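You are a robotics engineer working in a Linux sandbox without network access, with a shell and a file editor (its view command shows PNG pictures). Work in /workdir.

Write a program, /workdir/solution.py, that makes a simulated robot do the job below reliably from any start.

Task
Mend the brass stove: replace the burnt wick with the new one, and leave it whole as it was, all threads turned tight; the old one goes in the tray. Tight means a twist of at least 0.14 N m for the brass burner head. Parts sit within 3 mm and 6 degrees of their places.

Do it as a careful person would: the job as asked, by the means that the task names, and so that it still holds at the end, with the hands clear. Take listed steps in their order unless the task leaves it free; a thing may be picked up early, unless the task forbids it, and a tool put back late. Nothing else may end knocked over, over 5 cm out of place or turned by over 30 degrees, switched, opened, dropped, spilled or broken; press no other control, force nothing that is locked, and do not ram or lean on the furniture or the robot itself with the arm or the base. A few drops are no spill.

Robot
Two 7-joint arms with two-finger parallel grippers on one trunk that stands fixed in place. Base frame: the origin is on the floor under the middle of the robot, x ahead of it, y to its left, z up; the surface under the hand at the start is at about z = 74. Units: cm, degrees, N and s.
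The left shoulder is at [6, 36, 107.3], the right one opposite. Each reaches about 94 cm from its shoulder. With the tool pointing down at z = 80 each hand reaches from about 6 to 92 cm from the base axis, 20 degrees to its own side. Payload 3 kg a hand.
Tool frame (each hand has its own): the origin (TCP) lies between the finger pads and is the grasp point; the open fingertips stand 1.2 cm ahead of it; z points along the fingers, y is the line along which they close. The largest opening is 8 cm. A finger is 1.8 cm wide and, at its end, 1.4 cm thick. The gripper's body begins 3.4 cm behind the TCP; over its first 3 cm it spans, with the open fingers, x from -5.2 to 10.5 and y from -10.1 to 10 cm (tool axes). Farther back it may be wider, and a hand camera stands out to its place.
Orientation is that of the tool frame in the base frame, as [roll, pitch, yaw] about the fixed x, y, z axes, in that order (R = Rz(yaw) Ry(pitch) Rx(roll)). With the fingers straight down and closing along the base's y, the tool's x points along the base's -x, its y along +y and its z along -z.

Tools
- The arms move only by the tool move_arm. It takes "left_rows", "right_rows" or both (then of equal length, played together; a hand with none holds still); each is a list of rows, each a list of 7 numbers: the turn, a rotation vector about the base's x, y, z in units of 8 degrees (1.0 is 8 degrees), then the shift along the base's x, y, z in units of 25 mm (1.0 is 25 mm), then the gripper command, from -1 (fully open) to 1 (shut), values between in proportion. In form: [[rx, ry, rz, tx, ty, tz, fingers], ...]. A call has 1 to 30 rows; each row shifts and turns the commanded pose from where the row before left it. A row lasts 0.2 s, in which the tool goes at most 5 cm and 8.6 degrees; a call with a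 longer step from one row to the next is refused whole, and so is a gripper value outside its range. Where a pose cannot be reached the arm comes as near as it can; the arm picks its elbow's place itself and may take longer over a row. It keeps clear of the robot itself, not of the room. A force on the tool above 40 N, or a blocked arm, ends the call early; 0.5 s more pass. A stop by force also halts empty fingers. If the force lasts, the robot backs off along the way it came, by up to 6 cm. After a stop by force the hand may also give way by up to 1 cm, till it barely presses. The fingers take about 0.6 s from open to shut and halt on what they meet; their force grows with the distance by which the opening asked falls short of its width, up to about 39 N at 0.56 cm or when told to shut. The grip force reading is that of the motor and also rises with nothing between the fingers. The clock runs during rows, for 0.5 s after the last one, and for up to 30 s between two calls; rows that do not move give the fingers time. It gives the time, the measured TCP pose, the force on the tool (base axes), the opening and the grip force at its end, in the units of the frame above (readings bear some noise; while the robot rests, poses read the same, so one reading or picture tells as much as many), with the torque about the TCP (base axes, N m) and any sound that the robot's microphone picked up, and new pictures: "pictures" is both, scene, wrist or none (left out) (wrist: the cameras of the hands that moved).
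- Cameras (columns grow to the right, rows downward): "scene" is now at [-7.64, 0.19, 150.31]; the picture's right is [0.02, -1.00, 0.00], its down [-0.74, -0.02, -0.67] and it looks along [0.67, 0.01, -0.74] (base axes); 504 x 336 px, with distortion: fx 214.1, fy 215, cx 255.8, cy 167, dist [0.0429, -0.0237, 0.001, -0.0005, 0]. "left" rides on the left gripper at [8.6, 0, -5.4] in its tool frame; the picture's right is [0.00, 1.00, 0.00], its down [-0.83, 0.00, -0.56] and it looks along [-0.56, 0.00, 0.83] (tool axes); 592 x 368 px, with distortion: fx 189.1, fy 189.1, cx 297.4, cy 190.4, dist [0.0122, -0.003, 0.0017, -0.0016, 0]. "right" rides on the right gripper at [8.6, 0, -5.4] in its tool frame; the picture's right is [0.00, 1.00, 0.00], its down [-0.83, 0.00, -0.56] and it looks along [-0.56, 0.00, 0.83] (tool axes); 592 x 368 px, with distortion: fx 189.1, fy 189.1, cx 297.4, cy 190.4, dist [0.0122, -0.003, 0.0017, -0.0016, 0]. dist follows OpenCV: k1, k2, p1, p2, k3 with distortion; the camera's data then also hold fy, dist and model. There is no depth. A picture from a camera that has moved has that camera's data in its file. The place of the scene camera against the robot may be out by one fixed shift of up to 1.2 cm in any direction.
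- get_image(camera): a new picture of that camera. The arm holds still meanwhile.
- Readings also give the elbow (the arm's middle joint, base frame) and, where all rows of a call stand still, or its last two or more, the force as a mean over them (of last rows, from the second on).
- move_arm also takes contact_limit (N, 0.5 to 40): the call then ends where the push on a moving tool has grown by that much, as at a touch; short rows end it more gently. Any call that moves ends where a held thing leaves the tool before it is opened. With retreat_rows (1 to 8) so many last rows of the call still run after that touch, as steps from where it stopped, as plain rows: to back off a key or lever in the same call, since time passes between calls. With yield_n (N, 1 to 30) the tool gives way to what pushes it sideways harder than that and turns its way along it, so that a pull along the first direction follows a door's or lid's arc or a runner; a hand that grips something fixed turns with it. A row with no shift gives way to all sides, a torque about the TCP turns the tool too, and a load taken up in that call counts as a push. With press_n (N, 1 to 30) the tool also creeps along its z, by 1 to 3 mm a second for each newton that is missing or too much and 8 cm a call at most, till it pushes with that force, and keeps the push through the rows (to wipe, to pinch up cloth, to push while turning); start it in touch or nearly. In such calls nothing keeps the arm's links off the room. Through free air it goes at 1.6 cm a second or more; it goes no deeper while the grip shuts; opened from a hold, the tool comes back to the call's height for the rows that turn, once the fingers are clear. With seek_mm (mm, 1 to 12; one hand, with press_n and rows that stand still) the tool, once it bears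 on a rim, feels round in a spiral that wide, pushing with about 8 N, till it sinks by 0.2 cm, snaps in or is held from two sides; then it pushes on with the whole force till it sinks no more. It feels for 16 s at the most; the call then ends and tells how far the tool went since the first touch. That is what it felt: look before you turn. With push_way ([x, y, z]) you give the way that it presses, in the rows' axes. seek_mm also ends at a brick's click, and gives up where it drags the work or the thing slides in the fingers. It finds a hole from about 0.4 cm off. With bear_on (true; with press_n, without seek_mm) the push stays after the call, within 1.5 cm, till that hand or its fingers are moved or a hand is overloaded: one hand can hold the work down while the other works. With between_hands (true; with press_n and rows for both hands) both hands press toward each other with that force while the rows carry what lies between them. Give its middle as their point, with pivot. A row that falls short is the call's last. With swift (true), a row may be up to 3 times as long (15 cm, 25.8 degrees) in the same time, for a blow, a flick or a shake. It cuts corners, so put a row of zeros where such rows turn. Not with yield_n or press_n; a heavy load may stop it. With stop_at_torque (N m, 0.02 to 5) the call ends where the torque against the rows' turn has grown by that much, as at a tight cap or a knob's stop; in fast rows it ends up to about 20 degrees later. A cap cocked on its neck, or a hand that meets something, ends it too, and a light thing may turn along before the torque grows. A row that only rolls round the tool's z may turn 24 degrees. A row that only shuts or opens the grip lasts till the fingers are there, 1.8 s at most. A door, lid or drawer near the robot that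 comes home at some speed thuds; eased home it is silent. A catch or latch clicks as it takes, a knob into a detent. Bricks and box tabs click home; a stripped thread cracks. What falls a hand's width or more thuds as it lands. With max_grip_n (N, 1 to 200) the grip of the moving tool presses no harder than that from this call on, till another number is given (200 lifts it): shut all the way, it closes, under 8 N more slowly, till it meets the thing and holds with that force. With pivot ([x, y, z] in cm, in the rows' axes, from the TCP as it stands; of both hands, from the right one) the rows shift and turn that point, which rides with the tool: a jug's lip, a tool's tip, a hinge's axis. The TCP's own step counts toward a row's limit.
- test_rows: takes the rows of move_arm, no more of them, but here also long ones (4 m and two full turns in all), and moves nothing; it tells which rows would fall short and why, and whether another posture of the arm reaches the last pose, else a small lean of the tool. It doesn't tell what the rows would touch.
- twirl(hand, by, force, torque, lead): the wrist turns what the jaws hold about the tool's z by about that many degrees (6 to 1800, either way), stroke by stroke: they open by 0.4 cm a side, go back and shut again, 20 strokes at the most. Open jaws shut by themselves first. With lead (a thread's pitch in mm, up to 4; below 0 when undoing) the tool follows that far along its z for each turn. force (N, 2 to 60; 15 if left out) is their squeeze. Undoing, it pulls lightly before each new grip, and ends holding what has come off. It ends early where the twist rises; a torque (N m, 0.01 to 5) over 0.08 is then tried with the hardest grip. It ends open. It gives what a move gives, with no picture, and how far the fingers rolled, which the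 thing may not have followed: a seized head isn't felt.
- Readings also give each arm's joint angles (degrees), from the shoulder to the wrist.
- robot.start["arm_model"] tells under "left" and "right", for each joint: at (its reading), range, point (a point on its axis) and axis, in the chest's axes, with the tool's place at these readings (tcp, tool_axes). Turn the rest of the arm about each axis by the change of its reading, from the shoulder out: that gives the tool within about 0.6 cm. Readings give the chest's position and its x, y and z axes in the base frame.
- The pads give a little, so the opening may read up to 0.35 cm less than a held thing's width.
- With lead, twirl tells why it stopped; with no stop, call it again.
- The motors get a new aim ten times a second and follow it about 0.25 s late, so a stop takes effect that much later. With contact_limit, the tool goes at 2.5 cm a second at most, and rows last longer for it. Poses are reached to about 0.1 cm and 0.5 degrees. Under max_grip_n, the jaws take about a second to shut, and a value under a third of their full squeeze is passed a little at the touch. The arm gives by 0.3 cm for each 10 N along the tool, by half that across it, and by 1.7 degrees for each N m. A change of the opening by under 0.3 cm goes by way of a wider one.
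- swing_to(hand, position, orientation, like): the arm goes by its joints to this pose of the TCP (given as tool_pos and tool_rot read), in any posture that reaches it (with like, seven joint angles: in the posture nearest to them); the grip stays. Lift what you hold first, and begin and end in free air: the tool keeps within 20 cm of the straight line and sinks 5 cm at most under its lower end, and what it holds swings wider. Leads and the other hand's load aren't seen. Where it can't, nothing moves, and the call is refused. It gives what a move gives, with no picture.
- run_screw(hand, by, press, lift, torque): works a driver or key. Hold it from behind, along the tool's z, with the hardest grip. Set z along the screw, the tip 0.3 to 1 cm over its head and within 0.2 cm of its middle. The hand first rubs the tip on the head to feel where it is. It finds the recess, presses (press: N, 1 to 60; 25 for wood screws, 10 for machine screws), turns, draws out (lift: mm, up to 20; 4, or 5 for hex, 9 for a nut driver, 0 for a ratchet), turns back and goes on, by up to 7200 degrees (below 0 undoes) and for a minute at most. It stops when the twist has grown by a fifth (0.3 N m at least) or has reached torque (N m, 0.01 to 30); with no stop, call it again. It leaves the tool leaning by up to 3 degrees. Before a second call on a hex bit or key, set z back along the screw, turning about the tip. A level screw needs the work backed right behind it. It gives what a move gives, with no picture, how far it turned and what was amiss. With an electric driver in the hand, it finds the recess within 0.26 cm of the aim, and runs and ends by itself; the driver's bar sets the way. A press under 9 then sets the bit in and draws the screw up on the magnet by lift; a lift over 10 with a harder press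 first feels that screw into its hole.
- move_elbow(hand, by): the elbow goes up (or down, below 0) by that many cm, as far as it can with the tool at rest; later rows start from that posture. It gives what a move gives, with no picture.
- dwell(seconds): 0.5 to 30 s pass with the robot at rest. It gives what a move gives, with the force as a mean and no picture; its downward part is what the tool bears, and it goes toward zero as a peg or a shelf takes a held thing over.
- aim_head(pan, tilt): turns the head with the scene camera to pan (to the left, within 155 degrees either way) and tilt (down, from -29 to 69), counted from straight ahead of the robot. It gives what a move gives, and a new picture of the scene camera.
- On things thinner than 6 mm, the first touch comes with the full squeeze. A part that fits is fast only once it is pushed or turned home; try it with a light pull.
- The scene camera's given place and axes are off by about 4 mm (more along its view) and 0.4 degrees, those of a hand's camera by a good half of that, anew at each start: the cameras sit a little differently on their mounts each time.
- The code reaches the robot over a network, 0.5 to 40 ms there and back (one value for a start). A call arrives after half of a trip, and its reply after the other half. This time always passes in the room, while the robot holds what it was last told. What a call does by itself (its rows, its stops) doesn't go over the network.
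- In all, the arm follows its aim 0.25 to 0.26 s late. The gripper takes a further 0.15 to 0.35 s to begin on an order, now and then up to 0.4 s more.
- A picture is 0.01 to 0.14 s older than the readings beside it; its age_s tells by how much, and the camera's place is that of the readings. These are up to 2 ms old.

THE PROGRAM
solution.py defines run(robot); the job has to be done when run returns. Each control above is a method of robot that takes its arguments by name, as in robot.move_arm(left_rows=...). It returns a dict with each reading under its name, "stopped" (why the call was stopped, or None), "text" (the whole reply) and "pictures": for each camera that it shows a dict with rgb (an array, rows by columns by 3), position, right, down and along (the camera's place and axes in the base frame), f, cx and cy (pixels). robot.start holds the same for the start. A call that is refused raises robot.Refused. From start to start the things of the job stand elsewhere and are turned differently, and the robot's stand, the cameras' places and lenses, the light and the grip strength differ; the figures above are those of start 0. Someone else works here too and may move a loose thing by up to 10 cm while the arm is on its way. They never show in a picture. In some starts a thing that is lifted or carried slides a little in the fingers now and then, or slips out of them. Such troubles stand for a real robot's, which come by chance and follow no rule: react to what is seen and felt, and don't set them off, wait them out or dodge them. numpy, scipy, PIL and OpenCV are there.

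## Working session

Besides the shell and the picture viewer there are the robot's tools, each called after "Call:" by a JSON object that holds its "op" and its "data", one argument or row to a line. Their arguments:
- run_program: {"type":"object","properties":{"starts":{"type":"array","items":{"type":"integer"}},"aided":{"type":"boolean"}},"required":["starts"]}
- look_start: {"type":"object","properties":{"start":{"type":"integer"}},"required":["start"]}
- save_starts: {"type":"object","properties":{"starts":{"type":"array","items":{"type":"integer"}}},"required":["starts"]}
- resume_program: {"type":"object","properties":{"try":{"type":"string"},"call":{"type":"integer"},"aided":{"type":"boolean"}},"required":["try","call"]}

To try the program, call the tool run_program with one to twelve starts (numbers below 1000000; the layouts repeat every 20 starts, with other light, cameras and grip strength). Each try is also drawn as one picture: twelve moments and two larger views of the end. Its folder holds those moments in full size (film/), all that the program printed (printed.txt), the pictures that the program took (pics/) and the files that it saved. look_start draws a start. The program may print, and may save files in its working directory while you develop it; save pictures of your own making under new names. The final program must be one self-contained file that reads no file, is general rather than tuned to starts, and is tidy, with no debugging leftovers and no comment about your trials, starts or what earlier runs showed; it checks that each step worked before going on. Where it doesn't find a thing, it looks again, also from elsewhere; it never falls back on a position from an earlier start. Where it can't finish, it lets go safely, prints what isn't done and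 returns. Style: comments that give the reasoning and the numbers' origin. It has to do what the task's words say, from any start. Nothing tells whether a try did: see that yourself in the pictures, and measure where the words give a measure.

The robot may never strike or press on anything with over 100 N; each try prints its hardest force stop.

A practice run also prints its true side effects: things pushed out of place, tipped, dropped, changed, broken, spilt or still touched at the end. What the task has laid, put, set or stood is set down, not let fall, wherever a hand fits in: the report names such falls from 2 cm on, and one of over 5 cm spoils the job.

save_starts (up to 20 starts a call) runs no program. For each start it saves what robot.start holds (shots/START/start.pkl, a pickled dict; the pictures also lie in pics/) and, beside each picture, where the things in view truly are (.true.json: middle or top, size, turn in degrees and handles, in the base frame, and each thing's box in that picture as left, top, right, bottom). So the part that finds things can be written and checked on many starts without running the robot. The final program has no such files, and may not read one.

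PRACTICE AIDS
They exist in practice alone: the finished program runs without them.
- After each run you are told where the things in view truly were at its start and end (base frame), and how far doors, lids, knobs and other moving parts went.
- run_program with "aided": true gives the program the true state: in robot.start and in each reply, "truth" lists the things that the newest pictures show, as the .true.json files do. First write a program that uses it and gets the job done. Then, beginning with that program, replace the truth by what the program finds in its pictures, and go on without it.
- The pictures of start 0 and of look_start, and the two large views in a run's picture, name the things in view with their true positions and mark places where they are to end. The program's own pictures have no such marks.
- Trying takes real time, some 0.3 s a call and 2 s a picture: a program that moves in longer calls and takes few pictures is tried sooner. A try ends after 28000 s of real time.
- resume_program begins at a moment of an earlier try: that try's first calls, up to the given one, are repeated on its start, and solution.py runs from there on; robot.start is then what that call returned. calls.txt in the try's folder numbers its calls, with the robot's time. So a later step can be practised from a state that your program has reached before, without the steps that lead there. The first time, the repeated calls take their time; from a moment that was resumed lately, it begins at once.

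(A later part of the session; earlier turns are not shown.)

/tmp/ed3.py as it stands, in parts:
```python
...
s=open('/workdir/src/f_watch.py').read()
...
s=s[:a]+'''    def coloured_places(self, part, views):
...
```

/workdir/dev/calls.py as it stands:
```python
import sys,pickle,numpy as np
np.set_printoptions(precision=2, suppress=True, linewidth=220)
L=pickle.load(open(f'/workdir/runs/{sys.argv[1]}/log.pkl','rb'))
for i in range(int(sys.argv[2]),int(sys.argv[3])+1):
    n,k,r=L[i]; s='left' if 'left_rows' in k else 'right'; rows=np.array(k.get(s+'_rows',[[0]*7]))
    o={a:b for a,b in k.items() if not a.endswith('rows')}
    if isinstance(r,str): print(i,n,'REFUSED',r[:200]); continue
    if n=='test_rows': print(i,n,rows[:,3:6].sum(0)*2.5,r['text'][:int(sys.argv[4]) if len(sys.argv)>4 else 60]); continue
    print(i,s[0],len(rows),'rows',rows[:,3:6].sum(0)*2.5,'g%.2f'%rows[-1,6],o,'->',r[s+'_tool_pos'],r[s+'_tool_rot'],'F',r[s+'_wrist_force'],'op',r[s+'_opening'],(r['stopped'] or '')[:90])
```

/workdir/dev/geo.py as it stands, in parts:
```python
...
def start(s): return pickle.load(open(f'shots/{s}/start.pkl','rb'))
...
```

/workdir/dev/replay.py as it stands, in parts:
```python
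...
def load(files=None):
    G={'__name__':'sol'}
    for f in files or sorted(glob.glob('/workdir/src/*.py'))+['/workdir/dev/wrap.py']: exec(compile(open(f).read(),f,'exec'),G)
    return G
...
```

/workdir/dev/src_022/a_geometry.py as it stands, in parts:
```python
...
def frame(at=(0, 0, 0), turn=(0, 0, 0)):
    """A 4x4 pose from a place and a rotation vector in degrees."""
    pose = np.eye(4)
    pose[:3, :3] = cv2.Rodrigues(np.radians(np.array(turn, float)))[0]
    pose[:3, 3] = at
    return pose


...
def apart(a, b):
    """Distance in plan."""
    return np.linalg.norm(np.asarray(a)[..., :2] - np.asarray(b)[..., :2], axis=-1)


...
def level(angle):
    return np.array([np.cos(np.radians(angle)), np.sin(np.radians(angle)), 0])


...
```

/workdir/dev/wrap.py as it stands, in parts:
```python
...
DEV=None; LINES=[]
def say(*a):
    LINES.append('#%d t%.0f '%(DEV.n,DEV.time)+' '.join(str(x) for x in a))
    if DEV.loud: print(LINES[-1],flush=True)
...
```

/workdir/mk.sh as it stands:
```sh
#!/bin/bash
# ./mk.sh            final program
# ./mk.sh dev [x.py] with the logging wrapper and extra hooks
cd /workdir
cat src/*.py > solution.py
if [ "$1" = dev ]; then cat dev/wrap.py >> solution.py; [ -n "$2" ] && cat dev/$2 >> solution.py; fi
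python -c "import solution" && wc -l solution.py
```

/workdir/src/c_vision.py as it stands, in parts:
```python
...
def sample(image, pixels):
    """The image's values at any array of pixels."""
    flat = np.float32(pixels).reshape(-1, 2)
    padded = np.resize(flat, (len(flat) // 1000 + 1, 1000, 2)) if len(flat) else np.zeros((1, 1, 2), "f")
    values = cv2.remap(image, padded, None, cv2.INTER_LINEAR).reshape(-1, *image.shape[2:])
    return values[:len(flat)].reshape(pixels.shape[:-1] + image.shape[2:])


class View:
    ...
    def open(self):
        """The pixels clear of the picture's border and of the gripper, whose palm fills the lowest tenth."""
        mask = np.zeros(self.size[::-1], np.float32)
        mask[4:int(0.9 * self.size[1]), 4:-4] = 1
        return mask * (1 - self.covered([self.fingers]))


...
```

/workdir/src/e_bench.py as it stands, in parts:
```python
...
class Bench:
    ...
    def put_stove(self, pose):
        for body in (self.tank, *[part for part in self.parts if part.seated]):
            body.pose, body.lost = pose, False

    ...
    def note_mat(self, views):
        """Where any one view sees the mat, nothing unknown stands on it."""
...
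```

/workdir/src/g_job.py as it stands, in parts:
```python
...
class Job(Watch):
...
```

```bash
cd /workdir; cp -r src dev/src_027; cat > dev/x7.py <<'EOF'

# ---- practice only: spoils the program's belief of the tray and the stove, to exercise looking again
import random
G=dict(rng=None,tray=False,stove=0)
def rng():
    if G['rng'] is None:
        G['rng']=random.Random(repr(DEV.start['left_wrist_force'])+repr(DEV.start['right_wrist_force']))
        G['when']=G['rng'].sample(['outer cap off','burner head off','new wick','burner head','inner cap','outer cap','pot rest'],2)
    return G['rng']
def shift_stove(s,tag):
    rng()
    if tag in G['when']:
        G['when'].remove(tag); d=rng().uniform(2,5)*level(rng().uniform(0,360))
        s.bench.put_stove(frame(d)@s.bench.tank.pose); say('BELIEF stove shifted',d,tag); print('(belief: stove',d,tag,')')
_discard=Job.discard
@functools.wraps(_discard)
def discard(s,w):
    if not G['tray']:
        G['tray']=True; b=s.bench; d=rng().uniform(3,10)*level(rng().uniform(-60,150))
        b.bare[apart(b.cells,b.tray.middle)<9]=1; b.note_mat([])
        b.tray.pose=frame(d)@b.tray.pose; say('BELIEF tray shifted',d); print('(belief: tray',d,')')
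    return _discard(s,w)
Job.discard=discard
_put=Job.put_on
@functools.wraps(_put)
def put_on(s,p):
    shift_stove(s,p.name); return _put(s,p)
Job.put_on=put_on
_off=Job.take_off
@functools.wraps(_off)
def take_off(s,p):
    shift_stove(s,p.name+' off'); return _off(s,p)
Job.take_off=take_off
EOF
./mk.sh dev x7.py
```

```text
1886 solution.py
```

Call:
{"op": "run_program", "data": {
  "starts": [49,50,51,52,53],
  "aided": true
}}

```text
start 49: the program ran to its end; ended at 800 s after 357 calls; force stops 11, the hardest at 55 N; side effects: ps tank was pushed out of place; ps head is still touched; picture: runs/028_start49/film.png
truly, at the start (base frame, cm): new wick middle [51.2, -22.6, 74.6], turned -21.0 degrees; drilled outer cap middle [65.5, -2.0, 87.9], turned -90.0 degrees; three legged pot rest middle [65.6, -2.0, 84.6], turned -90.0 degrees; brass burner head middle [65.5, -2.0, 86.2], turned -90.0 degrees; burnt wick middle [65.5, -2.0, 82.6], turned -90.0 degrees; scrap tray top [63.5, 23.3, 74.4], turned -90.0 degrees; tray middle [63.5, 23.3, 75.3], turned -90.0 degrees; brass stove tank middle [64.7, -2.0, 80.1], turned -90.0 degrees
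truly, at the end (base frame, cm): new wick middle [41.9, -46.8, 109.1], turned -128.0 degrees; small inner cap middle [62.2, -42.7, 75.1], turned -88.0 degrees; drilled outer cap middle [57.8, -39.8, 75.4], turned -98.0 degrees; three legged pot rest middle [65.6, -54.1, 81.0], turned -90.0 degrees; brass burner head middle [41.9, -46.2, 112.6], turned 98.0 degrees; burnt wick middle [64.0, 23.2, 75.0], turned -96.0 degrees; scrap tray top [63.9, 23.4, 74.4], turned -88.0 degrees; brass stove tank middle [42.1, -46.6, 106.5], turned 167.0 degrees
s
(belief: stove [1.61 4.59 0.  ] inner cap )
Trying to put on the inner cap: stopped in row 6 (right hand): the force on the tool passed its limit at 47 N (the readings are from after the stop); the commanded pose is now the measured one
Trying to put on the inner cap: stopped in row 10 (right hand): the held thing left the tool; the commanded pose is now the measured one
Trying to put on the inner cap: stopped in row 10 (right hand): the force on the tool passed its limit at 46 N (the readings are from after the stop); the commanded pose is now the measured one
Trying to put on the inner cap: stopped in row 21 (right hand): the force on the tool passed its limit at 40 N (the readings are from after the stop); the commanded pose is now the measured one
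Trying to put on the inner cap: stopped in row 18 (right hand): the force on the tool passed its limit at 40 N (the readings are from after the stop); the commanded pose is now the measured one
Trying to put on the inner cap: stopped in row 19 (right hand): the force on the tool passed its limit at 40 N (the readings are from after the stop); the commanded pose is now the measured one
Trying to put on the inner cap: stopped in row 15 (right hand): the force on the tool passed its limit at 40 N (the readings are from after the stop); the commanded pose is now the measured one
Trying to put on the inner cap: stopped in row 6 (right hand): the force on the tool passed its limit at 55 N (the readings are from after the stop); the commanded pose is now the measured one
Trying to put on the inner cap: stopped in row 29 (right hand): the force on the tool passed its limit at 52 N (the readings are from after the stop); the commanded pose is now the measured one
Trying to put on the inner cap: stopped in row 6 (right hand): the force on the tool passed its limit at 51 N (the readings are from after the stop); the commanded pose is now the measured one
Trying to put on the inner cap: stopped in row 9 (right hand): the force on the tool passed its limit at 46 N (the readings are from after the stop); the commanded pose is now the measured one
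Trying to put on the inner cap: stopped in row 8 (right hand): the force on the tool passed its limit at 40 N (the readings are from after the stop); the commanded pose is now the measured one
Stopped, as 12 tries to put on the inner cap failed. Not done: the pot rest is not on the stove; the outer cap is not on the stove; the inner cap is not on the stove.
time 799.5 calls 357

start 50: the program ran to its end; ended at 429 s after 189 calls; force stops 0; side effects: none; picture: runs/028_start50/film.png
truly, at the start (base frame, cm): new wick middle [64.0, -21.7, 75.8], turned 99.0 degrees; drilled outer cap middle [65.5, -7.0, 87.9], turned -90.0 degrees; three legged pot rest middle [65.6, -7.0, 84.6], turned -90.0 degrees; brass burner head middle [65.5, -7.0, 86.2], turned -90.0 degrees; burnt wick middle [65.5, -7.0, 82.6], turned -90.0 degrees; scrap tray top [60.4, 18.6, 74.4], turned -73.0 degrees; tray middle [60.4, 18.6, 75.3], turned -73.0 degrees; grey lead middle [83.4, 30.0, 74.2]; red lead middle [83.4, 16.0, 74.3]; brass stove tank middle [64.7, -7.0, 80.1], turned -90.0 degrees; brass stove project board middle [64.5, -9.0, 75.0], turned -90.0 degrees; yellow lead middle [83.3, 44.0, 74.3]
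truly, at the end (base frame, cm): new wick middle [64.1, -21.7, 75.8], turned 99.0 degrees; small inner cap middle [65.5, -38.9, 75.1], turned -90.0 degrees; drilled outer cap middle [65.5, -31.0, 75.4], turned -90.0 degrees; three legged pot rest middle [65.6, -59.0, 81.0], turned -90.0 degrees; brass burner head middle [75.5, -31.0, 75.8], turned 161.0 degrees; burnt wick middle [55.5, 21.0, 77.2], turned -72.0 degrees; scrap tray top [60.5, 18.6, 74.4], turned -73.0 degrees
(belief: stove [-1.79  2.6   0.  ] outer cap off )
Trying to take off the outer cap: the stove is not where it was
(belief: tray [7.29 2.02 0.  ] )
Trying to discard the burnt wick: the tray is not where it was
Trying to park the burnt wick: something is in the way where it was to go
Trying to park the burnt wick: something is in the way where it was to go
Stopped, as there is no room to set the burnt wick down. Not done: the pot rest is not on the stove; the outer cap is not on the stove; the inner cap is not on the stove; the burner head is not on the stove; the new wick is not on the stove; the head is not tight; the burnt wick is not in the tray.
Withdrawing: there is no room to set the burnt wick down
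time 429.4 calls 189

start 51: the program ran to its end; ended at 808 s after 384 calls; force stops 0; side effects: none; picture: runs/028_start51/film.png
truly, at the start (base frame, cm): new wick middle [58.2, -25.8, 75.8], turned 82.0 degrees; drilled outer cap middle [55.5, -12.0, 87.9], turned -90.0 degrees; three legged pot rest middle [55.6, -12.0, 84.6], turned -90.0 degrees; brass burner head middle [55.5, -12.0, 86.2], turned -90.0 degrees; burnt wick middle [55.5, -12.0, 82.6], turned -90.0 degrees; scrap tray top [54.2, 15.6, 74.4], turned -82.0 degrees; tray middle [54.2, 15.6, 75.3], turned -82.0 degrees; brass stove tank middle [54.7, -12.0, 80.1], turned -90.0 degrees; grey lead middle [73.4, 25.0, 74.2]; red lead middle [73.4, 11.0, 74.3]; brass stove project board middle [54.5, -14.0, 75.0], turned -90.0 degrees; yellow lead middle [73.3, 39.0, 74.3]; red plug middle [85.2, 14.0, 74.6], turned -90.0 degrees; grey plug middle [85.1, 22.0, 74.5], turned -90.0 degrees; red plug middle [85.2, 8.0, 74.6], turned -90.0 degrees; grey plug middle [85.1, 28.0, 74.5], turned -90.0 degrees
truly, at the end (base frame, cm): new wick middle [58.2, -25.8, 75.8], turned 82.0 degrees; small inner cap middle [65.6, -35.9, 75.1], turned -90.0 degrees; drilled outer cap middle [57.5, -36.0, 75.4], turned -90.0 degrees; three legged pot rest middle [57.4, -64.0, 81.0], turned -90.0 degrees; brass burner head middle [63.6, -44.0, 75.8], turned 161.0 degrees; burnt wick middle [53.5, -44.0, 74.6], turned 0.0 degrees; scrap tray top [54.8, 16.0, 74.4], turned -82.0 degrees
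(belief: stove [-1.09 -1.87  0.  ] outer cap off )
Trying to take off the outer cap: the stove is not where it was
(belief: stove [-3.47  0.05  0.  ] burner head off )
Trying to take off the burner head: the stove is not where it was
(belief: tray [3.87 2.69 0.  ] )
Trying to discard the burnt wick: something is in the way where it was to go
Trying to discard the burnt wick: something is in the way where it was to go
Trying to discard the burnt wick: something is in the way where it was to go
Trying to discard the burnt wick: something is in the way where it was to go
Trying to discard the burnt wick: something is in the way where it was to go
Trying to discard the burnt wick: something is in the way where it was to go
Trying to discard the burnt wick: something is in the way where it was to go
Trying to discard the burnt wick: something is in the way where it was to go
Trying to discard the burnt wick: something is in the way where it was to go
Trying to discard the burnt wick: something is in the way where it was to go
Trying to discard the burnt wick: something is in the way where it was to go
Trying to discard the burnt wick: something is in the way where it was to go
Stopped, as 12 tries to discard the burnt wick failed. Not done: the pot rest is not on the stove; the outer cap is not on the stove; the inner cap is not on the stove; the burner head is not on the stove; the new wick is not on the stove; the head is not tight; the burnt wick is not in the tray.
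time 807.9 calls 384

start 52: the program ran to its end; ended at 714 s after 333 calls; force stops 1, the hardest at 40 N; side effects: none; picture: runs/028_start52/film.png
truly, at the start (base frame, cm): new wick middle [46.3, -27.5, 74.6], turned -71.0 degrees; drilled outer cap middle [60.5, -12.0, 87.9], turned -90.0 degrees; three legged pot rest middle [60.6, -12.0, 84.6], turned -90.0 degrees; brass burner head middle [60.5, -12.0, 86.2], turned -90.0 degrees; burnt wick middle [60.5, -12.0, 82.6], turned -90.0 degrees; scrap tray top [58.1, 15.2, 74.4], turned -104.0 degrees; tray middle [58.1, 15.2, 75.3], turned -104.0 degrees; brass stove tank middle [59.7, -12.0, 80.1], turned -90.0 degrees; brass stove project board middle [59.5, -14.0, 75.0], turned -90.0 degrees; red lead middle [78.4, 11.0, 74.3]; grey lead middle [78.4, 25.0, 74.2]
truly, at the end (base frame, cm): new wick middle [46.3, -27.5, 74.6], turned -71.0 degrees; small inner cap middle [68.5, -36.0, 75.1], turned -90.0 degrees; drilled outer cap middle [50.9, -35.2, 75.4], turned -89.0 degrees; three legged pot rest middle [60.4, -64.1, 81.0], turned -90.0 degrees; brass burner head middle [58.5, -46.0, 75.8], turned 161.0 degrees; burnt wick middle [70.3, -44.0, 74.6], turned 121.0 degrees; scrap tray top [59.0, 15.8, 74.4], turned -104.0 degrees
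(belief: stove [-2.88 -1.16  0.  ] burner head off )
Trying to take off the burner head: the stove is not where it was
(belief: tray [ 4.29 -0.88  0.  ] )
Trying to discard the burnt wick: something is in the way where it was to go
Trying to park the burnt wick: stopped in row 26 (right hand): the force on the tool passed its limit at 40 N (the readings are from after the stop); the commanded pose is now the measured one
Trying to park the burnt wick: something is in the way where it was to go
Trying to discard the burnt wick: something is in the way where it was to go
Trying to discard the burnt wick: something is in the way where it was to go
Trying to discard the burnt wick: something is in the way where it was to go
Trying to discard the burnt wick: something is in the way where it was to go
Trying to discard the burnt wick: something is in the way where it was to go
Trying to discard the burnt wick: something is in the way where it was to go
Trying to discard the burnt wick: something is in the way where it was to go
Trying to discard the burnt wick: something is in the way where it was to go
Trying to discard the burnt wick: something is in the way where it was to go
Trying to discard the burnt wick: something is in the way where it was to go
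Stopped, as 12 tries to park the burnt wick failed. Not done: the pot rest is not on the stove; the outer cap is not on the stove; the inner cap is not on the stove; the burner head is not on the stove; the new wick is not on the stove; the head is not tight.
time 714.0 calls 333

start 53: the program ran to its end; ended at 898 s after 414 calls; force stops 0; side effects: none; picture: runs/028_start53/film.png
truly, at the start (base frame, cm): new wick middle [54.3, -20.8, 74.6], turned 123.0 degrees; drilled outer cap middle [60.5, 3.0, 87.9], turned -90.0 degrees; three legged pot rest middle [60.6, 3.0, 84.6], turned -90.0 degrees; brass burner head middle [60.5, 3.0, 86.2], turned -90.0 degrees; burnt wick middle [60.5, 3.0, 82.6], turned -90.0 degrees; scrap tray top [59.9, 29.9, 74.4], turned -108.0 degrees; brass stove tank middle [59.7, 3.0, 80.1], turned -90.0 degrees; tray middle [59.9, 29.9, 75.3], turned -108.0 degrees; brass stove project board middle [59.5, 1.0, 75.0], turned -90.0 degrees
truly, at the end (base frame, cm): new wick middle [61.0, 3.7, 82.6], turned 124.0 degrees; drilled outer cap middle [61.0, 3.8, 87.9], turned -90.0 degrees; three legged pot rest middle [61.1, 3.8, 84.6], turned -82.0 degrees; brass burner head middle [61.0, 3.8, 86.2], turned -15.0 degrees; burnt wick middle [60.4, 30.4, 75.0], turned -121.0 degrees; scrap tray top [60.4, 30.6, 74.4], turned -110.0 degrees; tray middle [60.4, 30.6, 75.3], turned -110.0 degrees
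(belief: tray [9.44 0.47 0.  ] )
Trying to discard the burnt wick: the tray is not where it was
(belief: stove [ 2.31 -0.25  0.  ] new wick )
Trying to put on the new wick: the stove is not where it was
(belief: stove [-2.59  0.31  0.  ] inner cap )
Trying to put on the inner cap: the stove is not where it was
The wick is replaced, the stove is whole and tight, and the old wick is in the tray.
time 898.4 calls 414
```

```bash
cd /workdir; grep -n -A200 "BELIEF tray" runs/028_start49/trace.txt | cut -c1-210 | sed -n '1,200p' | grep -v turn_head | head -90; cat runs/028_start49/printed.txt | head -8
```

```text
68:#156 t363 BELIEF tray shifted [ 5.38 -5.34  0.  ]
69-#173 t393 calibrate [66.04 -1.74 75.19] yaw 3.2 ERR [-0.09 -0.08] 0.2 mount [ 0.    0.22 -0.33] [-0.28  0.12 -0.05] [] 3.4s
70-#173 t393 sight_stove [66.04 -1.75 75.19] yaw 3.2 ERR [-0.09 -0.1 ] 0.2 [1.24] 7.1s
71-#175 t407 sight_stove [66.05 -1.74 75.19] yaw 3.1 ERR [-0.08 -0.08] 0.1 [1.21] 0.4s
72-#175 t407 sight burnt wick [66.07 -1.71 82.59] ERR [-0.03 -0.01 -0.01] tilt 0.0/0 [1.73] 0.2s
73-#178 t413 grip burnt wick at [66.06 -1.76 83.67  0.   -0.1  -0.  ] F[-0.2 -0.1 -0.7] T[-0.01  0.02  0.01] op 3.72 [1.21, 1.73] 0.7s
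74-#180 t417 sight_tray [] RAISED Mishap the tray is not where it was []
75-#180 t417 discard ['burnt wick'] RAISED Mishap the tray is not where it was [1.24, 1.21, 1.73]
76-#182 t420 sight_load burnt wick in hand [-0.01 -0.   -0.02] [0. 0. 0.] ERR [-0.03 -0.01 -0.01] tilt 0.3/6 [1.01, 1.69] 0.5s
77-#186 t425 sight burnt wick [58.33 17.88 74.59] ERR [ 0.63 -0.12 -0.91] tilt 0.0/38 [0.93] 0.1s
78-#210 t488 sight burnt wick [58.29 18.11 74.59] ERR [ 0.59  0.11 -0.91] tilt 0.0/38 [1.01] 0.2s
79-#213 t493 grip burnt wick at [58.22 18.1  75.78 15.   -0.   -0.2 ] F[-0.1  0.2  0. ] T[ 0.02  0.03 -0.01] op 3.81 [1.01] 0.2s
80-#215 t496 sight_tray  [] 0.0s
81-#215 t496 sight_load burnt wick in hand [-0.08 -0.    0.09] [0.  0.2 0. ] ERR [ 0.64  0.05 -1.  ] tilt 0.1/37 [0.91, 1.03] 0.4s
82-#219 t503 sight burnt wick [64.04 23.17 74.99] ERR [ 0.04 -0.03 -0.01] tilt 0.0/0 [1.67] 0.1s
83-#219 t503 discard ======== burnt wick [0.91, 1.03, 1.67] 1.7s
84-#222 t515 sight new wick [ 51.26 -22.65  74.59] ERR [ 0.06 -0.05 -0.01] tilt 0.0/0 [2.24] 0.1s
85-#226 t521 grip new wick at [ 51.3  -22.65  75.68  -0.2   -0.2   -0.  ] F[-0.4  0.3  0.6] T[ 0.   -0.01  0.  ] op 3.67 [2.24] 0.2s
86-#229 t526 sight_load new wick in hand [ 0.04 -0.   -0.01] [-0. -0. -0.] ERR [-0.    0.01 -0.02] tilt 0.2/0 [1.87, 1.99] 0.5s
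87-#229 t526 sight_stove [66.03 -1.71 75.19] yaw 2.9 ERR [-0.1  -0.05] -0.1 [1.07] 0.4s
88-#234 t535 insert new wick True miss [-0.02  0.02 -0.04 -0.07 -0.2  -0.  ] F[-0.3  0.4  0.4] [] 0.0s
89-#238 t541 sight_stove [66.03 -1.69 75.19] yaw 3.0 ERR [-0.1  -0.03] -0.0 [1.21] 1.2s
90-#238 t541 sight new wick [65.97 -1.7  82.66] ERR [-0.03  0.    0.06] tilt 0.7/0 [2.19] 0.6s
91-#238 t541 put_on ======== new wick [1.07, 1.21, 2.19] 4.1s
92-#240 t548 sight burner head [ 75.48 -26.11  75.8 ] ERR [ 0.08 -0.01 -0.  ] tilt 0.0/0 [1.59] 0.2s
93-#244 t554 grip burner head at [ 75.45 -26.    76.1    0.4   -0.1    0.1 ] F[0.  0.2 0.2] T[ 0.01 -0.01 -0.02] op 4.34 [1.59] 0.3s
94-#245 t556 put_on ['burner head'] RAISED Mishap it slipped out of the fingers [1.59]
95-#252 t566 recognise burner head near [ 75.46 -26.03  75.36] True (array([ 74.24, -25.24,  75.99]), 46, 'ERR [-0.06  0.06  0.09] tilt 46.0/46') [1.43, 1.39] 11.6s
96-#252 t566 search ======== burner head [1.43, 1.39] 12.0s
97-#254 t584 sight burner head [ 74.27 -25.27  75.99] ERR [-0.03  0.03  0.09] tilt 46.0/46 [1.6] 0.2s
98-#257 t589 grip burner head at [ 74.12 -25.26  75.98 -34.1   -0.1   -0.  ] F[ 0.5 -0.9  1.1] T[-0.02  0.    0.02] op 4.32 [1.6] 0.3s
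99-#261 t599 sight_load burner head in hand [ 0.08 -0.   -0.22] [  0. -46.  -0.] ERR [-0.07 -0.05 -0.02] tilt 0.3/1 [1.52, 1.65] 0.4s
100-#265 t605 sight burner head [ 57.44 -30.02  75.8 ] ERR [-0.06 -0.02 -0.  ] tilt 0.0/0 [1.76] 0.1s
101-#265 t605 put_on ======== burner head [1.52, 1.65, 1.76] 1.3s
102-#268 t613 sight burner head [ 57.51 -30.02  75.8 ] ERR [ 0.01 -0.02 -0.  ] tilt 0.0/0 [1.55] 0.1s
103-#271 t618 grip burner head at [ 57.49 -30.02  76.11   0.2    0.1   -0.  ] F[0.3 0.4 0.3] T[0.01 0.02 0.03] op 4.33 [1.55] 0.3s
104-#274 t625 sight_load burner head in hand [-0.02 -0.    0.02] [-0.  0. -0.] ERR [-0.02 -0.04  0.04] tilt 0.1/0 [1.25, 1.32] 0.5s
105-#274 t625 sight_stove [65.93 -1.72 75.19] yaw 2.9 ERR [-0.2  -0.06] -0.1 [1.22] 0.4s
106-#279 t630 insert burner head True miss [ 0.02 -0.01  0.42  0.09  0.1   0.2 ] F[ 0.2  0.6 -0.6] [] 0.0s
108-#284 t647 sight_stove [65.92 -1.71 75.19] yaw 2.7 ERR [-0.1  -0.06] -0.3 [1.3] 0.9s
109-#284 t647 sight burner head [65.92 -1.71 86.42] ERR [-0.08 -0.01 -0.08] tilt 0.0/0 [1.5] 0.1s
110-#287 t653 grip burner head at [ 65.95  -1.7   86.61 182.9   -0.2   -0.  ] F[ 0.1 -0.1  0.9] T[ 0.06  0.01 -0.01] op 4.29 [1.3, 1.5] 1.3s
111-#287 t653 grip_head rise 0.22 [1.3, 1.5] 1.3s
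113-#292 t670 sight_stove [65.92 -1.68 75.19] yaw 2.6 ERR [-0.21 -0.03] -0.4 [1.31] 1.5s
114-#292 t670 sight burner head [65.92 -1.68 86.3 ] ERR [-0.08  0.02 -0.1 ] tilt 0.0/0 [1.46] 0.1s
115-#296 t677 grip burner head at [ 65.94  -1.67  86.57 183.1    0.1   -0.1 ] F[ 0.7 -0.3  0.1] T[-0.03 -0.01  0.  ] op 4.34 [1.31, 1.46] 2.0s
116-#296 t677 grip_head rise 0.10 [1.31, 1.46] 2.0s
118-#301 t694 sight_stove [65.93 -1.66 75.19] yaw 2.4 ERR [-0.2  -0.01] -0.6 [1.3] 1.2s
119-#301 t694 sight burner head [65.93 -1.66 86.2 ] ERR [-0.07  0.04 -0.1 ] tilt 0.0/0 [1.46] 0.1s
120-#304 t700 grip burner head at [ 65.91  -1.73  86.44 183.4   -0.4   -0.1 ] F[-1.5 -0.1  0.8] T[ 0.01 -0.13  0.03] op 4.33 [1.3, 1.46] 1.6s
121-#304 t700 grip_head rise 0.00 [1.3, 1.46] 1.6s
123-#309 t717 sight_stove [65.88 -1.61 75.19] yaw 3.0 ERR [-0.14  0.04] 0.0 [1.29] 1.5s
124-#309 t717 sight burner head [65.88 -1.61 86.11] ERR [-0.12 -0.01 -0.09] tilt 0.0/0 [1.46] 0.1s
125-#312 t723 grip burner head at [ 65.89  -1.63  86.45 182.7    0.2    0.1 ] F[ 0.   0.1 -0.3] T[ 0.04  0.   -0.02] op 4.30 [1.29, 1.46] 1.9s
126-#312 t723 grip_head rise -0.09 [1.29, 1.46] 1.9s
128-#316 t729 sight_stove [65.93 -1.6  75.19] yaw 7.9 ERR [-0.09  0.09] -0.1 [1.24] 1.3s
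129-#316 t729 sight burner head [65.93 -1.6  86.17] ERR [-0.07  0.1  -0.03] tilt 0.0/0 [1.21] 0.1s
130-#319 t735 grip burner head at [66.02 -1.6  86.58 90.1   0.3  -0.1 ] F[ 0.3 -0.4 -1.2] T[ 0.03 -0.01 -0.01] op 4.31 [1.24, 1.21] 1.5s
131-#319 t735 grip_head rise -0.03 [1.24, 1.21] 1.5s
139-#332 t746 put_on ======== burner head [1.46, 1.24, 1.21] 10.4s
140-#332 t746 BELIEF stove shifted [1.61 4.59 0.  ] inner cap
141-#334 t749 grip ['inner cap'] RAISED Mishap stopped in row 6 (right hand): the force on the tool passed its limit at 47 N (the readings are from after the stop); the commanded pose is now the measured one []
142-#334 t749 put_on ['inner cap'] RAISED Mishap stopped in row 6 (right hand): the force on the tool passed its limit at 47 N (the readings are from after the stop); the commanded pose is now the measured one 
143-#336 t752 grip ['inner cap'] RAISED Mishap stopped in row 10 (right hand): the held thing left the tool; the commanded pose is now the measured one []
144-#336 t752 put_on ['inner cap'] RAISED Mishap stopped in row 10 (right hand): the held thing left the tool; the commanded pose is now the measured one []
145-#338 t755 grip ['inner cap'] RAISED Mishap stopped in row 10 (right hand): the force on the tool passed its limit at 46 N (the readings are from after the stop); the commanded pose is now the measured one [
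146-#338 t755 put_on ['inner cap'] RAISED Mishap stopped in row 10 (right hand): the force on the tool passed its limit at 46 N (the readings are from after the stop); the commanded pose is now the measured one
147-#340 t761 grip ['inner cap'] RAISED Mishap stopped in row 21 (right hand): the force on the tool passed its limit at 40 N (the readings are from after the stop); the commanded pose is now the measured one [
148-#340 t761 put_on ['inner cap'] RAISED Mishap stopped in row 21 (right hand): the force on the tool passed its limit at 40 N (the readings are from after the stop); the commanded pose is now the measured one
149-#342 t766 grip ['inner cap'] RAISED Mishap stopped in row 18 (right hand): the force on the tool passed its limit at 40 N (the readings are from after the stop); the commanded pose is now the measured one [
150-#342 t766 put_on ['inner cap'] RAISED Mishap stopped in row 18 (right hand): the force on the tool passed its limit at 40 N (the readings are from after the stop); the commanded pose is now the measured one
151-#344 t771 grip ['inner cap'] RAISED Mishap stopped in row 19 (right hand): the force on the tool passed its limit at 40 N (the readings are from after the stop); the commanded pose is now the measured one [
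152-#344 t771 put_on ['inner cap'] RAISED Mishap stopped in row 19 (right hand): the force on the tool passed its limit at 40 N (the readings are from after the stop); the commanded pose is now the measured one
153-#346 t775 grip ['inner cap'] RAISED Mishap stopped in row 15 (right hand): the force on the tool passed its limit at 40 N (the readings are from after the stop); the commanded pose is now the measured one [
154-#346 t775 put_on ['inner cap'] RAISED Mishap stopped in row 15 (right hand): the force on the tool passed its limit at 40 N (the readings are from after the stop); the commanded pose is now the measured one
155-#348 t778 grip ['inner cap'] RAISED Mishap stopped in row 6 (right hand): the force on the tool passed its limit at 55 N (the readings are from after the stop); the commanded pose is now the measured one []
156-#348 t778 put_on ['inner cap'] RAISED Mishap stopped in row 6 (right hand): the force on the tool passed its limit at 55 N (the readings are from after the stop); the commanded pose is now the measured one 
157-#350 t785 grip ['inner cap'] RAISED Mishap stopped in row 29 (right hand): the force on the tool passed its limit at 52 N (the readings are from after the stop); the commanded pose is now the measured one [
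158-#350 t785 put_on ['inner cap'] RAISED Mishap stopped in row 29 (right hand): the force on the tool passed its limit at 52 N (the readings are from after the stop); the commanded pose is now the measured one
159-#352 t788 grip ['inner cap'] RAISED Mishap stopped in row 6 (right hand): the force on the tool passed its limit at 51 N (the readings are from after the stop); the commanded pose is now the measured one []
160-#352 t788 put_on ['inner cap'] RAISED Mishap stopped in row 6 (right hand): the force on the tool passed its limit at 51 N (the readings are from after the stop); the commanded pose is now the measured one 
161-#354 t791 grip ['inner cap'] RAISED Mishap stopped in row 9 (right hand): the force on the tool passed its limit at 46 N (the readings are from after the stop); the commanded pose is now the measured one []
162-#354 t791 put_on ['inner cap'] RAISED Mishap stopped in row 9 (right hand): the force on the tool passed its limit at 46 N (the readings are from after the stop); the commanded pose is now the measured one 
163-#356 t794 grip ['inner cap'] RAISED Mishap stopped in row 8 (right hand): the force on the tool passed its limit at 40 N (the readings are from after the stop); the commanded pose is now the measured one []
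164-#356 t794 put_on ['inner cap'] RAISED Mishap stopped in row 8 (right hand): the force on the tool passed its limit at 40 N (the readings are from after the stop); the commanded pose is now the measured one 
(belief: stove [-1.19  3.04  0.  ] burner head off )
Trying to take off the burner head: the stove is not where it was
(belief: tray [ 5.38 -5.34  0.  ] )
Trying to discard the burnt wick: the tray is not where it was
Trying to put on the burner head: it slipped out of the fingers
(belief: stove [1.61 4.59 0.  ] inner cap )
Trying to put on the inner cap: stopped in row 6 (right hand): the force on the tool passed its limit at 47 N (the readings are from after the stop); the commanded pose is now the measured one
Trying to put on the inner cap: stopped in row 10 (right hand): the held thing left the tool; the commanded pose is now the measured one
```

View /workdir/runs/028_start49/film.png

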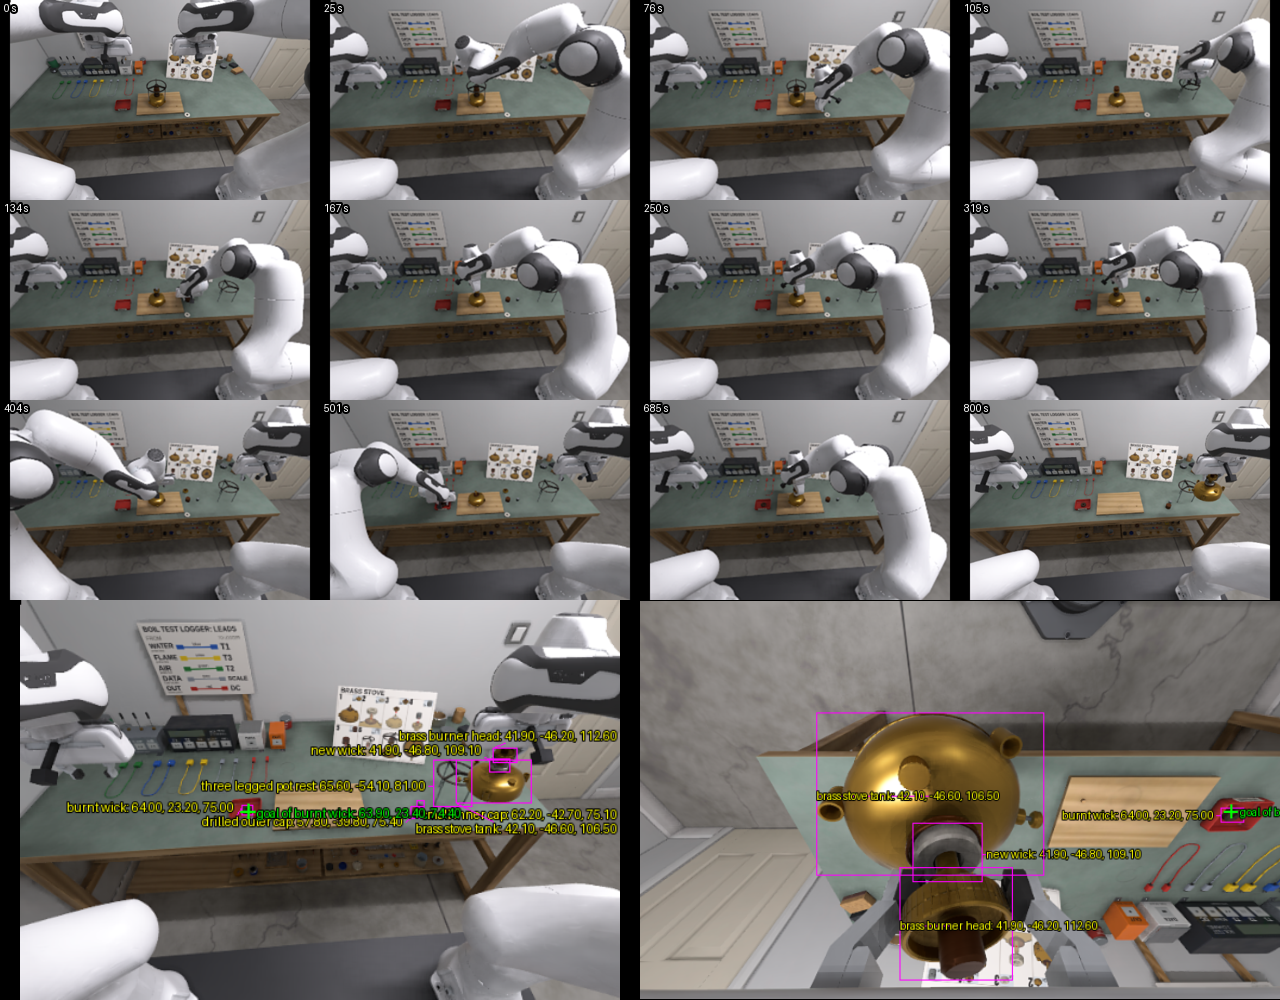

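```bash
cd /workdir; grep -A16 "BELIEF tray" runs/028_start52/trace.txt | cut -c1-230; tail -12 runs/028_start52/trace.txt | cut -c1-200; echo; grep -h "not where it was" runs/0{0,1,2[0-7]}*/printed.txt 2>/dev/null| sed 's/.*: //' | sort | uniq -c; cat dev/cases.py
```

```text
#155 t361 BELIEF tray shifted [ 4.29 -0.88  0.  ]
#158 t366 sight_stove [ 61.22 -11.67  75.18] yaw 4.1 ERR [-0.01  0.07] 0.1 [1.15] 0.5s
#158 t366 sight burnt wick [ 61.28 -11.66  82.58] ERR [ 0.08  0.04 -0.02] tilt 0.0/0 [1.71] 0.2s
#162 t372 grip burnt wick at [ 61.22 -11.66  83.69  -0.1   -0.1   -0.1 ] F[-0.2 -0.9  0.8] T[0.   0.01 0.01] op 3.72 [1.15, 1.71] 0.8s
#164 t377 sight_tray  [] 0.0s
#164 t377 sight_load burnt wick in hand [-0.06 -0.    0.01] [-0.   0.1 -0. ] ERR [ 0.07 -0.04  0.02] tilt 0.4/1 [1.63, 1.62] 0.5s
#166 t380 discard ['burnt wick'] RAISED Mishap something is in the way where it was to go [1.71, 1.63, 1.62]
#170 t387 sight_load burnt wick in hand [-0.06  0.    0.01] [-0.   0.1 -0. ] ERR [ 0.03 -0.03 -0.28] tilt 0.2/0 [1.41, 1.56] 0.5s
#174 t392 sight_load burnt wick in hand [-0.06  0.    0.01] [-0.   0.1 -0. ] ERR [ 0.12 -0.   -0.23] tilt 0.1/0 [1.61, 1.82] 0.5s
#178 t399 sight burnt wick [ 70.4  -44.08  74.58] ERR [ 0.    0.02 -0.02] tilt 0.0/0 [1.86] 0.1s
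#180 t402 sight burnt wick [ 70.43 -44.07  74.58] ERR [ 0.03  0.03 -0.02] tilt 0.0/0 [1.96] 0.1s
#184 t407 grip burnt wick at [ 70.3  -44.04  75.71  -0.1   -0.4   -0.  ] F[0.1 1.  0.3] T[ 0.05 -0.01 -0.02] op 3.68 [1.96] 0.2s
#186 t415 sight_tray  [] 0.0s
#186 t415 sight_load burnt wick in hand [-0.13 -0.    0.03] [0. 0. 0.] ERR [ 0.02 -0.04 -0.05] tilt 0.4/0 [1.5, 1.52] 0.5s
#188 t418 discard ['burnt wick'] RAISED Mishap something is in the way where it was to go [1.96, 1.5, 1.52]
#190 t425 sight_load burnt wick in hand [-0.13  0.    0.03] [0. 0. 0.] ERR [ 0.09  0.02 -0.03] tilt 0.4/1 [1.98, 1.98] 0.5s
#194 t431 sight burnt wick [ 70.36 -43.99  74.58] ERR [ 0.06  0.01 -0.02] tilt 0.0/0 [1.95] 0.1s
#309 t662 sight_tray  [] 0.0s
#309 t662 sight_load burnt wick in hand [-0.03  0.    0.08] [-0.   0.2  0. ] ERR [ 0.12  0.03 -0.12] tilt 0.4/0 [1.45, 1.46] 0.4s
#311 t665 discard ['burnt wick'] RAISED Mishap something is in the way where it was to go [1.91, 1.45, 1.46]
#313 t672 sight_load burnt wick in hand [-0.03 -0.    0.08] [-0.   0.2 -0. ] ERR [ 0.06 -0.   -0.12] tilt 0.2/0 [1.94, 1.94] 0.4s
#317 t678 sight burnt wick [ 70.47 -43.93  74.58] ERR [ 0.07 -0.03 -0.02] tilt 0.0/0 [1.89] 0.1s
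#319 t681 sight burnt wick [ 70.46 -43.92  74.58] ERR [ 0.06 -0.02 -0.02] tilt 0.0/0 [1.94] 0.1s
#322 t686 grip burnt wick at [ 70.37 -44.    75.77   0.1   -0.     0.2 ] F[ 0.9 -0.4 -0.4] T[-0.01 -0.01  0.01] op 3.61 [1.94] 0.1s
#324 t693 sight_tray  [] 0.0s
#324 t693 sight_load burnt wick in hand [-0.09 -0.    0.09] [-0.  -0.2  0. ] ERR [ 0.09  0.02 -0.06] tilt 0.1/1 [1.48, 1.47] 0.3s
#326 t696 discard ['burnt wick'] RAISED Mishap something is in the way where it was to go [1.94, 1.48, 1.47]
#328 t702 sight_load burnt wick in hand [-0.09 -0.    0.09] [-0.  -0.2  0. ] ERR [ 0.08  0.02 -0.07] tilt 0.4/1 [1.94, 1.94] 0.4s
#332 t709 sight burnt wick [ 70.31 -44.01  74.58] ERR [ 0.01 -0.01 -0.02] tilt 0.0/0 [1.94] 0.1s

      1 the burner head is not where it was
     12 the inner cap is not where it was
      1 the new wick is not where it was
      3 the pot rest is not where it was
     14 the stove is not where it was
"""Rebuilds logged sightings for offline evaluation with the present sources."""
exec(open('/workdir/dev/env2.py').read())
NAMES={'pot rest':'rest','outer cap':'outer','inner cap':'inner','burner head':'burner','burnt wick':'burnt','new wick':'new wick'}
class Run:
    def __init__(s,run):
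        s.run=run; s.log=pickle.load(open(f'/workdir/runs/{run}/log.pkl','rb')); s.cases=pickle.load(open(f'/workdir/runs/{run}/cases.pkl','rb')); s.start=s.log[0][2]
    def view(s,job,i,side='right'):
        h=getattr(job,side); r=s.log[i][2]; h.reply=r; p=dict(r['pictures'][side]); p['rgb']=cv2.imdecode(p['png'],1); return View(p,h)
    def build(s,c):
        job=Job(s); b=job.bench; b.mat=c['mat']; b.tight=c['tight']; P={p.name:p for p in b.parts}
        for x,(pose,lost,seated) in zip((b.tank,b.board,b.tray,*b.parts),c['bodies']):
            x.pose,x.lost=pose,lost
            if seated is not None: x.seated=seated
        for side,d in c['hands'].items():
            h=getattr(job,side); h.mount,h.mat_tint,h.grasp,h.load=d['mount'],d['mat_tint'],d['grasp'],P.get(d['load'])
        job.hand=getattr(job,c['side'])
        def dec(x):
            if x[0]=='view': return s.view(job,x[1],x[2])
            if x[0]=='views': return [dec(v) for v in x[1]]
            return P[x[1]] if x[0]=='part' else x[1]
        return job,[dec(x) for x in c['args']]
    def case(s,n,name): return next(c for c in s.cases if c['n']==n and c['name']==name)
def true(c,key): return next((t for n,t in c['truth'].items() if NAMES.get(key,key) in n),None)
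SC=[]; _bf=best_fit
def best_fit(*a,**k):
    s=_bf(*a,**k); SC.append(round(float(s),2)); return s
def crop(view,bodies,at,half=60,sc=3,others=()):
    c=view.project(np.array(at,float)).astype(int); c=np.clip(c,half,view.size-half)
    return draw(view,bodies,(c[0]-half,c[1]-half,c[0]+half,c[1]+half),sc=sc,others=others)
def charted(job,run):
    R=Run(run); m=int([l for l in open(f'/workdir/runs/{run}/trace.txt') if ' survey ' in l][0].split()[0][1:])
    idx=[i for i,(_,_,r) in enumerate(R.log[:m+1]) if not isinstance(r,str) and 'right' in r['pictures']][-(4 if run<'021' else 5):]
    keep=job.right.reply; job.first_views=[R.view(job,i) for i in idx]; job.right.reply=keep
    b=job.bench; tank=b.tank.pose; b.tank.pose=[x for x in R.cases if x['n']>m][0]['bodies'][0][0]; b.chart(job.first_views); b.tank.pose=tank
```

```bash
cd /workdir; grep -c "stove is not where" runs/0*/printed.txt | grep -v ":0"; grep -c "pot rest is not where" runs/0*/printed.txt | grep -v ":0"; python dev/calls.py 028_start52 164 171 | cut -c1-260; cat dev/slips.py
```

```text
runs/012_start1/printed.txt:1
runs/024_start25/printed.txt:13
runs/028_start49/printed.txt:1
runs/028_start50/printed.txt:1
runs/028_start51/printed.txt:2
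runs/028_start52/printed.txt:1
runs/028_start53/printed.txt:2
runs/023_start24/printed.txt:1
runs/024_start25/printed.txt:1
runs/025_start45/printed.txt:1
164 r 14 rows [ 1.26 25.8  -7.49] g1.00 {'pictures': 'wrist'} -> [62.71, 14.37, 78.63] [179.7, 0.3, 166.4] F [-0.9, -0.5, 0.5] op 3.72 
165 r 4 rows [-0.17 -0.23 -1.54] g1.00 {'contact_limit': 3, 'pictures': 'none'} -> [62.69, 14.16, 78.26] [-179.9, 0.2, 166.1] F [0.4, 0.2, 1.2] op 3.72 stopped in row 3 (right hand): the force on the tool changed by as much as was asked; the 
166 r 16 rows [-0.15 -0.02 -2.53] g1.00 {'contact_limit': 3, 'pictures': 'none'} -> [62.7, 14.1, 78.28] [-179.9, 0.2, 166.1] F [0.0, -0.5, 1.6] op 3.72 stopped in row 3 (right hand): the force on the tool changed by as much as was asked; the 
167 test_rows [-12.26 -50.09  -2.59] every row is in reach
168 r 26 rows [-12.26 -50.09  -0.09] g1.00 {'pictures': 'wrist'} -> [50.44, -36.47, 78.54] [-179.9, -0.5, 165.6] F [0.1, 0.4, -0.5] op 3.72 stopped in row 26 (right hand): the force on the tool passed its limit at 40 N (the readin
169 test_rows [ 0.    0.48 -2.85] every row is in reach
170 r 4 rows [ 0.    0.48 -0.35] g1.00 {'pictures': 'wrist'} -> [50.48, -35.92, 78.33] [-179.9, -0.1, 165.7] F [-0.7, -1.4, 3.8] op 3.72 
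171 r 5 rows [-0.04 -0.07 -1.64] g1.00 {'contact_limit': 3, 'pictures': 'none'} -> [50.47, -35.93, 78.33] [180.0, -0.1, 165.7] F [0.1, -0.3, 1.8] op 3.72 stopped in row 2 (right hand): the force on the tool changed by as much as was asked; the 
import sys,glob,pickle,re,numpy as np,os
for d in sorted(sum([glob.glob(f'/workdir/runs/{a}*') for a in sys.argv[1:]],[])):
    if not os.path.exists(d+'/trace.txt'): continue
    L=open(d+'/trace.txt').read().split('\n'); log=pickle.load(open(d+'/log.pkl','rb')); log=[l for l in log if not isinstance(l[2],str)]
    for i,l in enumerate(L):
        if 'RAISED Mishap it slipped' in l and not any('INJECTED' in x for x in L[i-2:i]) and not 'slipped' in L[i-1]:
            n=int(l.split()[0][1:]); g=[x for x in L[:i] if ' grip ' in x][-1]; gn=int(g.split()[0][1:])
            p0=np.array(log[gn][2]['right_tool_pos']); p1=np.array(log[n][2]['right_tool_pos'])
            f=next((x for x in L[i:] if 'recognise' in x and ' True ' in x),'')
            print(d.split('/')[-1],' '.join(l.split()[2:5])[:28],'from',p0.round(0),'moved',(p1-p0).round(1),'dt %.1f'%(log[n][2]['time']-log[gn][2]['time']),'| found',re.sub(r'.*True \(array','',f)[:36])
```

```bash
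cd /workdir; cat > /tmp/mv.py <<'EOF'
import glob,pickle,numpy as np,os
for d in sorted(glob.glob('/workdir/runs/0*')):
    if not os.path.exists(d+'/log.pkl') or '024_' in d: continue
    try: log=pickle.load(open(d+'/log.pkl','rb'))
    except Exception as e: continue
    last={}; hands=[]
    for i,(n,kw,r) in enumerate(log):
        if isinstance(r,str) or 'right_tool_pos' not in r: continue
        hands.append((i,r.get('time',0),np.array(r['right_tool_pos']),np.array(r['left_tool_pos'])))
        for t in r.get('truth') or []:
            if 'centre' not in t or not r.get('pictures'): continue
            c=np.array(t['centre']); nm=t['name']
            if nm in last:
                j,c0,t0,y0=last[nm]
                if np.linalg.norm(c-c0)>2 and abs(c[2]-c0[2])<1.3 and c0[2]<81.5 and t.get('tilt',0)<3:
                    near=min([min(np.linalg.norm(h[2]-c0),np.linalg.norm(h[3]-c0)) for h in hands if h[0]>=j])
                    if near>(7.5 if 'rest' in nm else 3.0): print(d.split('/')[-1],nm,'calls',j,i,'t %.0f-%.0f'%(t0,r['time']),c0,(c-c0).round(1),'yaw',y0,t.get('yaw'),'nearest hand %.0f'%near)
            last[nm]=(i,c,r.get('time',0),t.get('yaw'))
EOF
python /tmp/mv.py | cut -c1-200; ls runs/*/log.pkl | wc -l
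```

```text
77Traceback (most recent call last):
  File "/tmp/mv.py", line 7, in <module>
    for i,(n,kw,r) in enumerate(log):
          ^^^^^^^^
ValueError: too many values to unpack (expected 3)
```

```bash
cd /workdir; sed -i "s/    last={}; hands=\[\]/    if len(log[0])!=3: continue\n    last={}; hands=[]/" /tmp/mv.py; python /tmp/mv.py | cut -c1-200
```

```text
012_start0 brass stove tank calls 230 247 t 556-574 [ 60.  -11.6  80.1] [ 0.5 -8.7  0. ] yaw -86.0 -110.0 nearest hand 6
012_start0 drilled outer cap calls 247 249 t 574-577 [ 60.4 -35.9  75.4] [-1.4 -5.4  0. ] yaw -90.0 -95.0 nearest hand 10
012_start0 drilled outer cap calls 249 251 t 577-579 [ 59.  -41.3  75.4] [-2.4 -7.8  0. ] yaw -95.0 -107.0 nearest hand 9
012_start1 brass stove tank calls 310 330 t 672-692 [ 54.7 -11.9  80.1] [-0.6 -9.1  0.1] yaw -82.0 -102.0 nearest hand 6
012_start1 brass stove tank calls 330 332 t 692-694 [ 54.1 -21.   80.2] [ 1.  -6.9 -0.1] yaw -102.0 -139.0 nearest hand 6
012_start1 brass stove tank calls 345 351 t 716-727 [ 55.1 -27.9  80.1] [-1.7  9.9  0. ] yaw -139.0 -95.0 nearest hand 17
012_start1 brass stove tank calls 351 353 t 727-730 [ 53.4 -18.   80.1] [-0.2 -2.5  0. ] yaw -95.0 -95.0 nearest hand 10
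021_start26 small inner cap calls 207 236 t 472-506 [ 68.5 -26.   75.1] [-3.8 -4.4  0. ] yaw -89.0 -89.0 nearest hand 4
023_start24 three legged pot rest calls 294 296 t 638-660 [ 57.4 -63.9  81. ] [ 4.5 -6.   0. ] yaw -90.0 -86.0 nearest hand 11
025_start45 three legged pot rest calls 57 60 t 136-142 [ 68.3 -45.3  81. ] [-5.7 -1.2  0. ] yaw -91.0 -91.0 nearest hand 14
026_start40 small inner cap calls 233 244 t 530-546 [ 62.4 -35.9  75.1] [ 2.6 -3.7  0. ] yaw -90.0 -104.0 nearest hand 8
027_start42 small inner cap calls 242 270 t 575-610 [ 59.7 -28.   75.1] [-7.1  3.7  0. ] yaw -90.0 -115.0 nearest hand 4
027_start47 new wick calls 194 196 t 427-433 [ 43.7 -23.6  74.6] [ 3.2 -3.5  0. ] yaw 24.0 27.0 nearest hand 6
027_start59 brass burner head calls 198 202 t 442-451 [ 75.5 -26.2  75.8] [-4.2 -7.3  0. ] yaw 161.0 163.0 nearest hand 5
028_start49 brass stove tank calls 316 334 t 729-749 [65.2 -1.8 80.1] [ 0.4 -8.8  0. ] yaw -82.0 -112.0 nearest hand 7
028_start49 drilled outer cap calls 334 336 t 749-752 [ 65.8 -26.1  75.4] [-1.6 -7.1  0. ] yaw -90.0 -89.0 nearest hand 9
028_start49 small inner cap calls 336 338 t 752-755 [ 65.8 -35.6  75.1] [-2.5 -3.7  0. ] yaw -66.0 -83.0 nearest hand 9
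028_start49 drilled outer cap calls 336 338 t 752-755 [ 64.2 -33.2  75.4] [-3.4 -4.5  0. ] yaw -89.0 -106.0 nearest hand 8
028_start49 brass stove tank calls 336 338 t 752-755 [ 66.2 -24.   79.8] [ 1.4 -8.5 -0.9] yaw -158.0 160.0 nearest hand 5
028_start49 brass stove tank calls 342 344 t 766-771 [ 68.1 -35.2  79.9] [-2.1  3.4 -1. ] yaw 155.0 -143.0 nearest hand 4
028_start49 brass stove tank calls 344 346 t 771-775 [ 66.  -31.8  78.9] [-1.9 -1.7  0. ] yaw -143.0 -76.0 nearest hand 5
028_start49 brass stove tank calls 348 352 t 778-788 [ 64.1 -33.5  78.9] [ 3.  -0.8  0.1] yaw -77.0 129.0 nearest hand 5
028_start52 drilled outer cap calls 155 158 t 361-366 [ 60.5 -36.2  75.4] [-9.7  1.   0. ] yaw -90.0 -89.0 nearest hand 11
```

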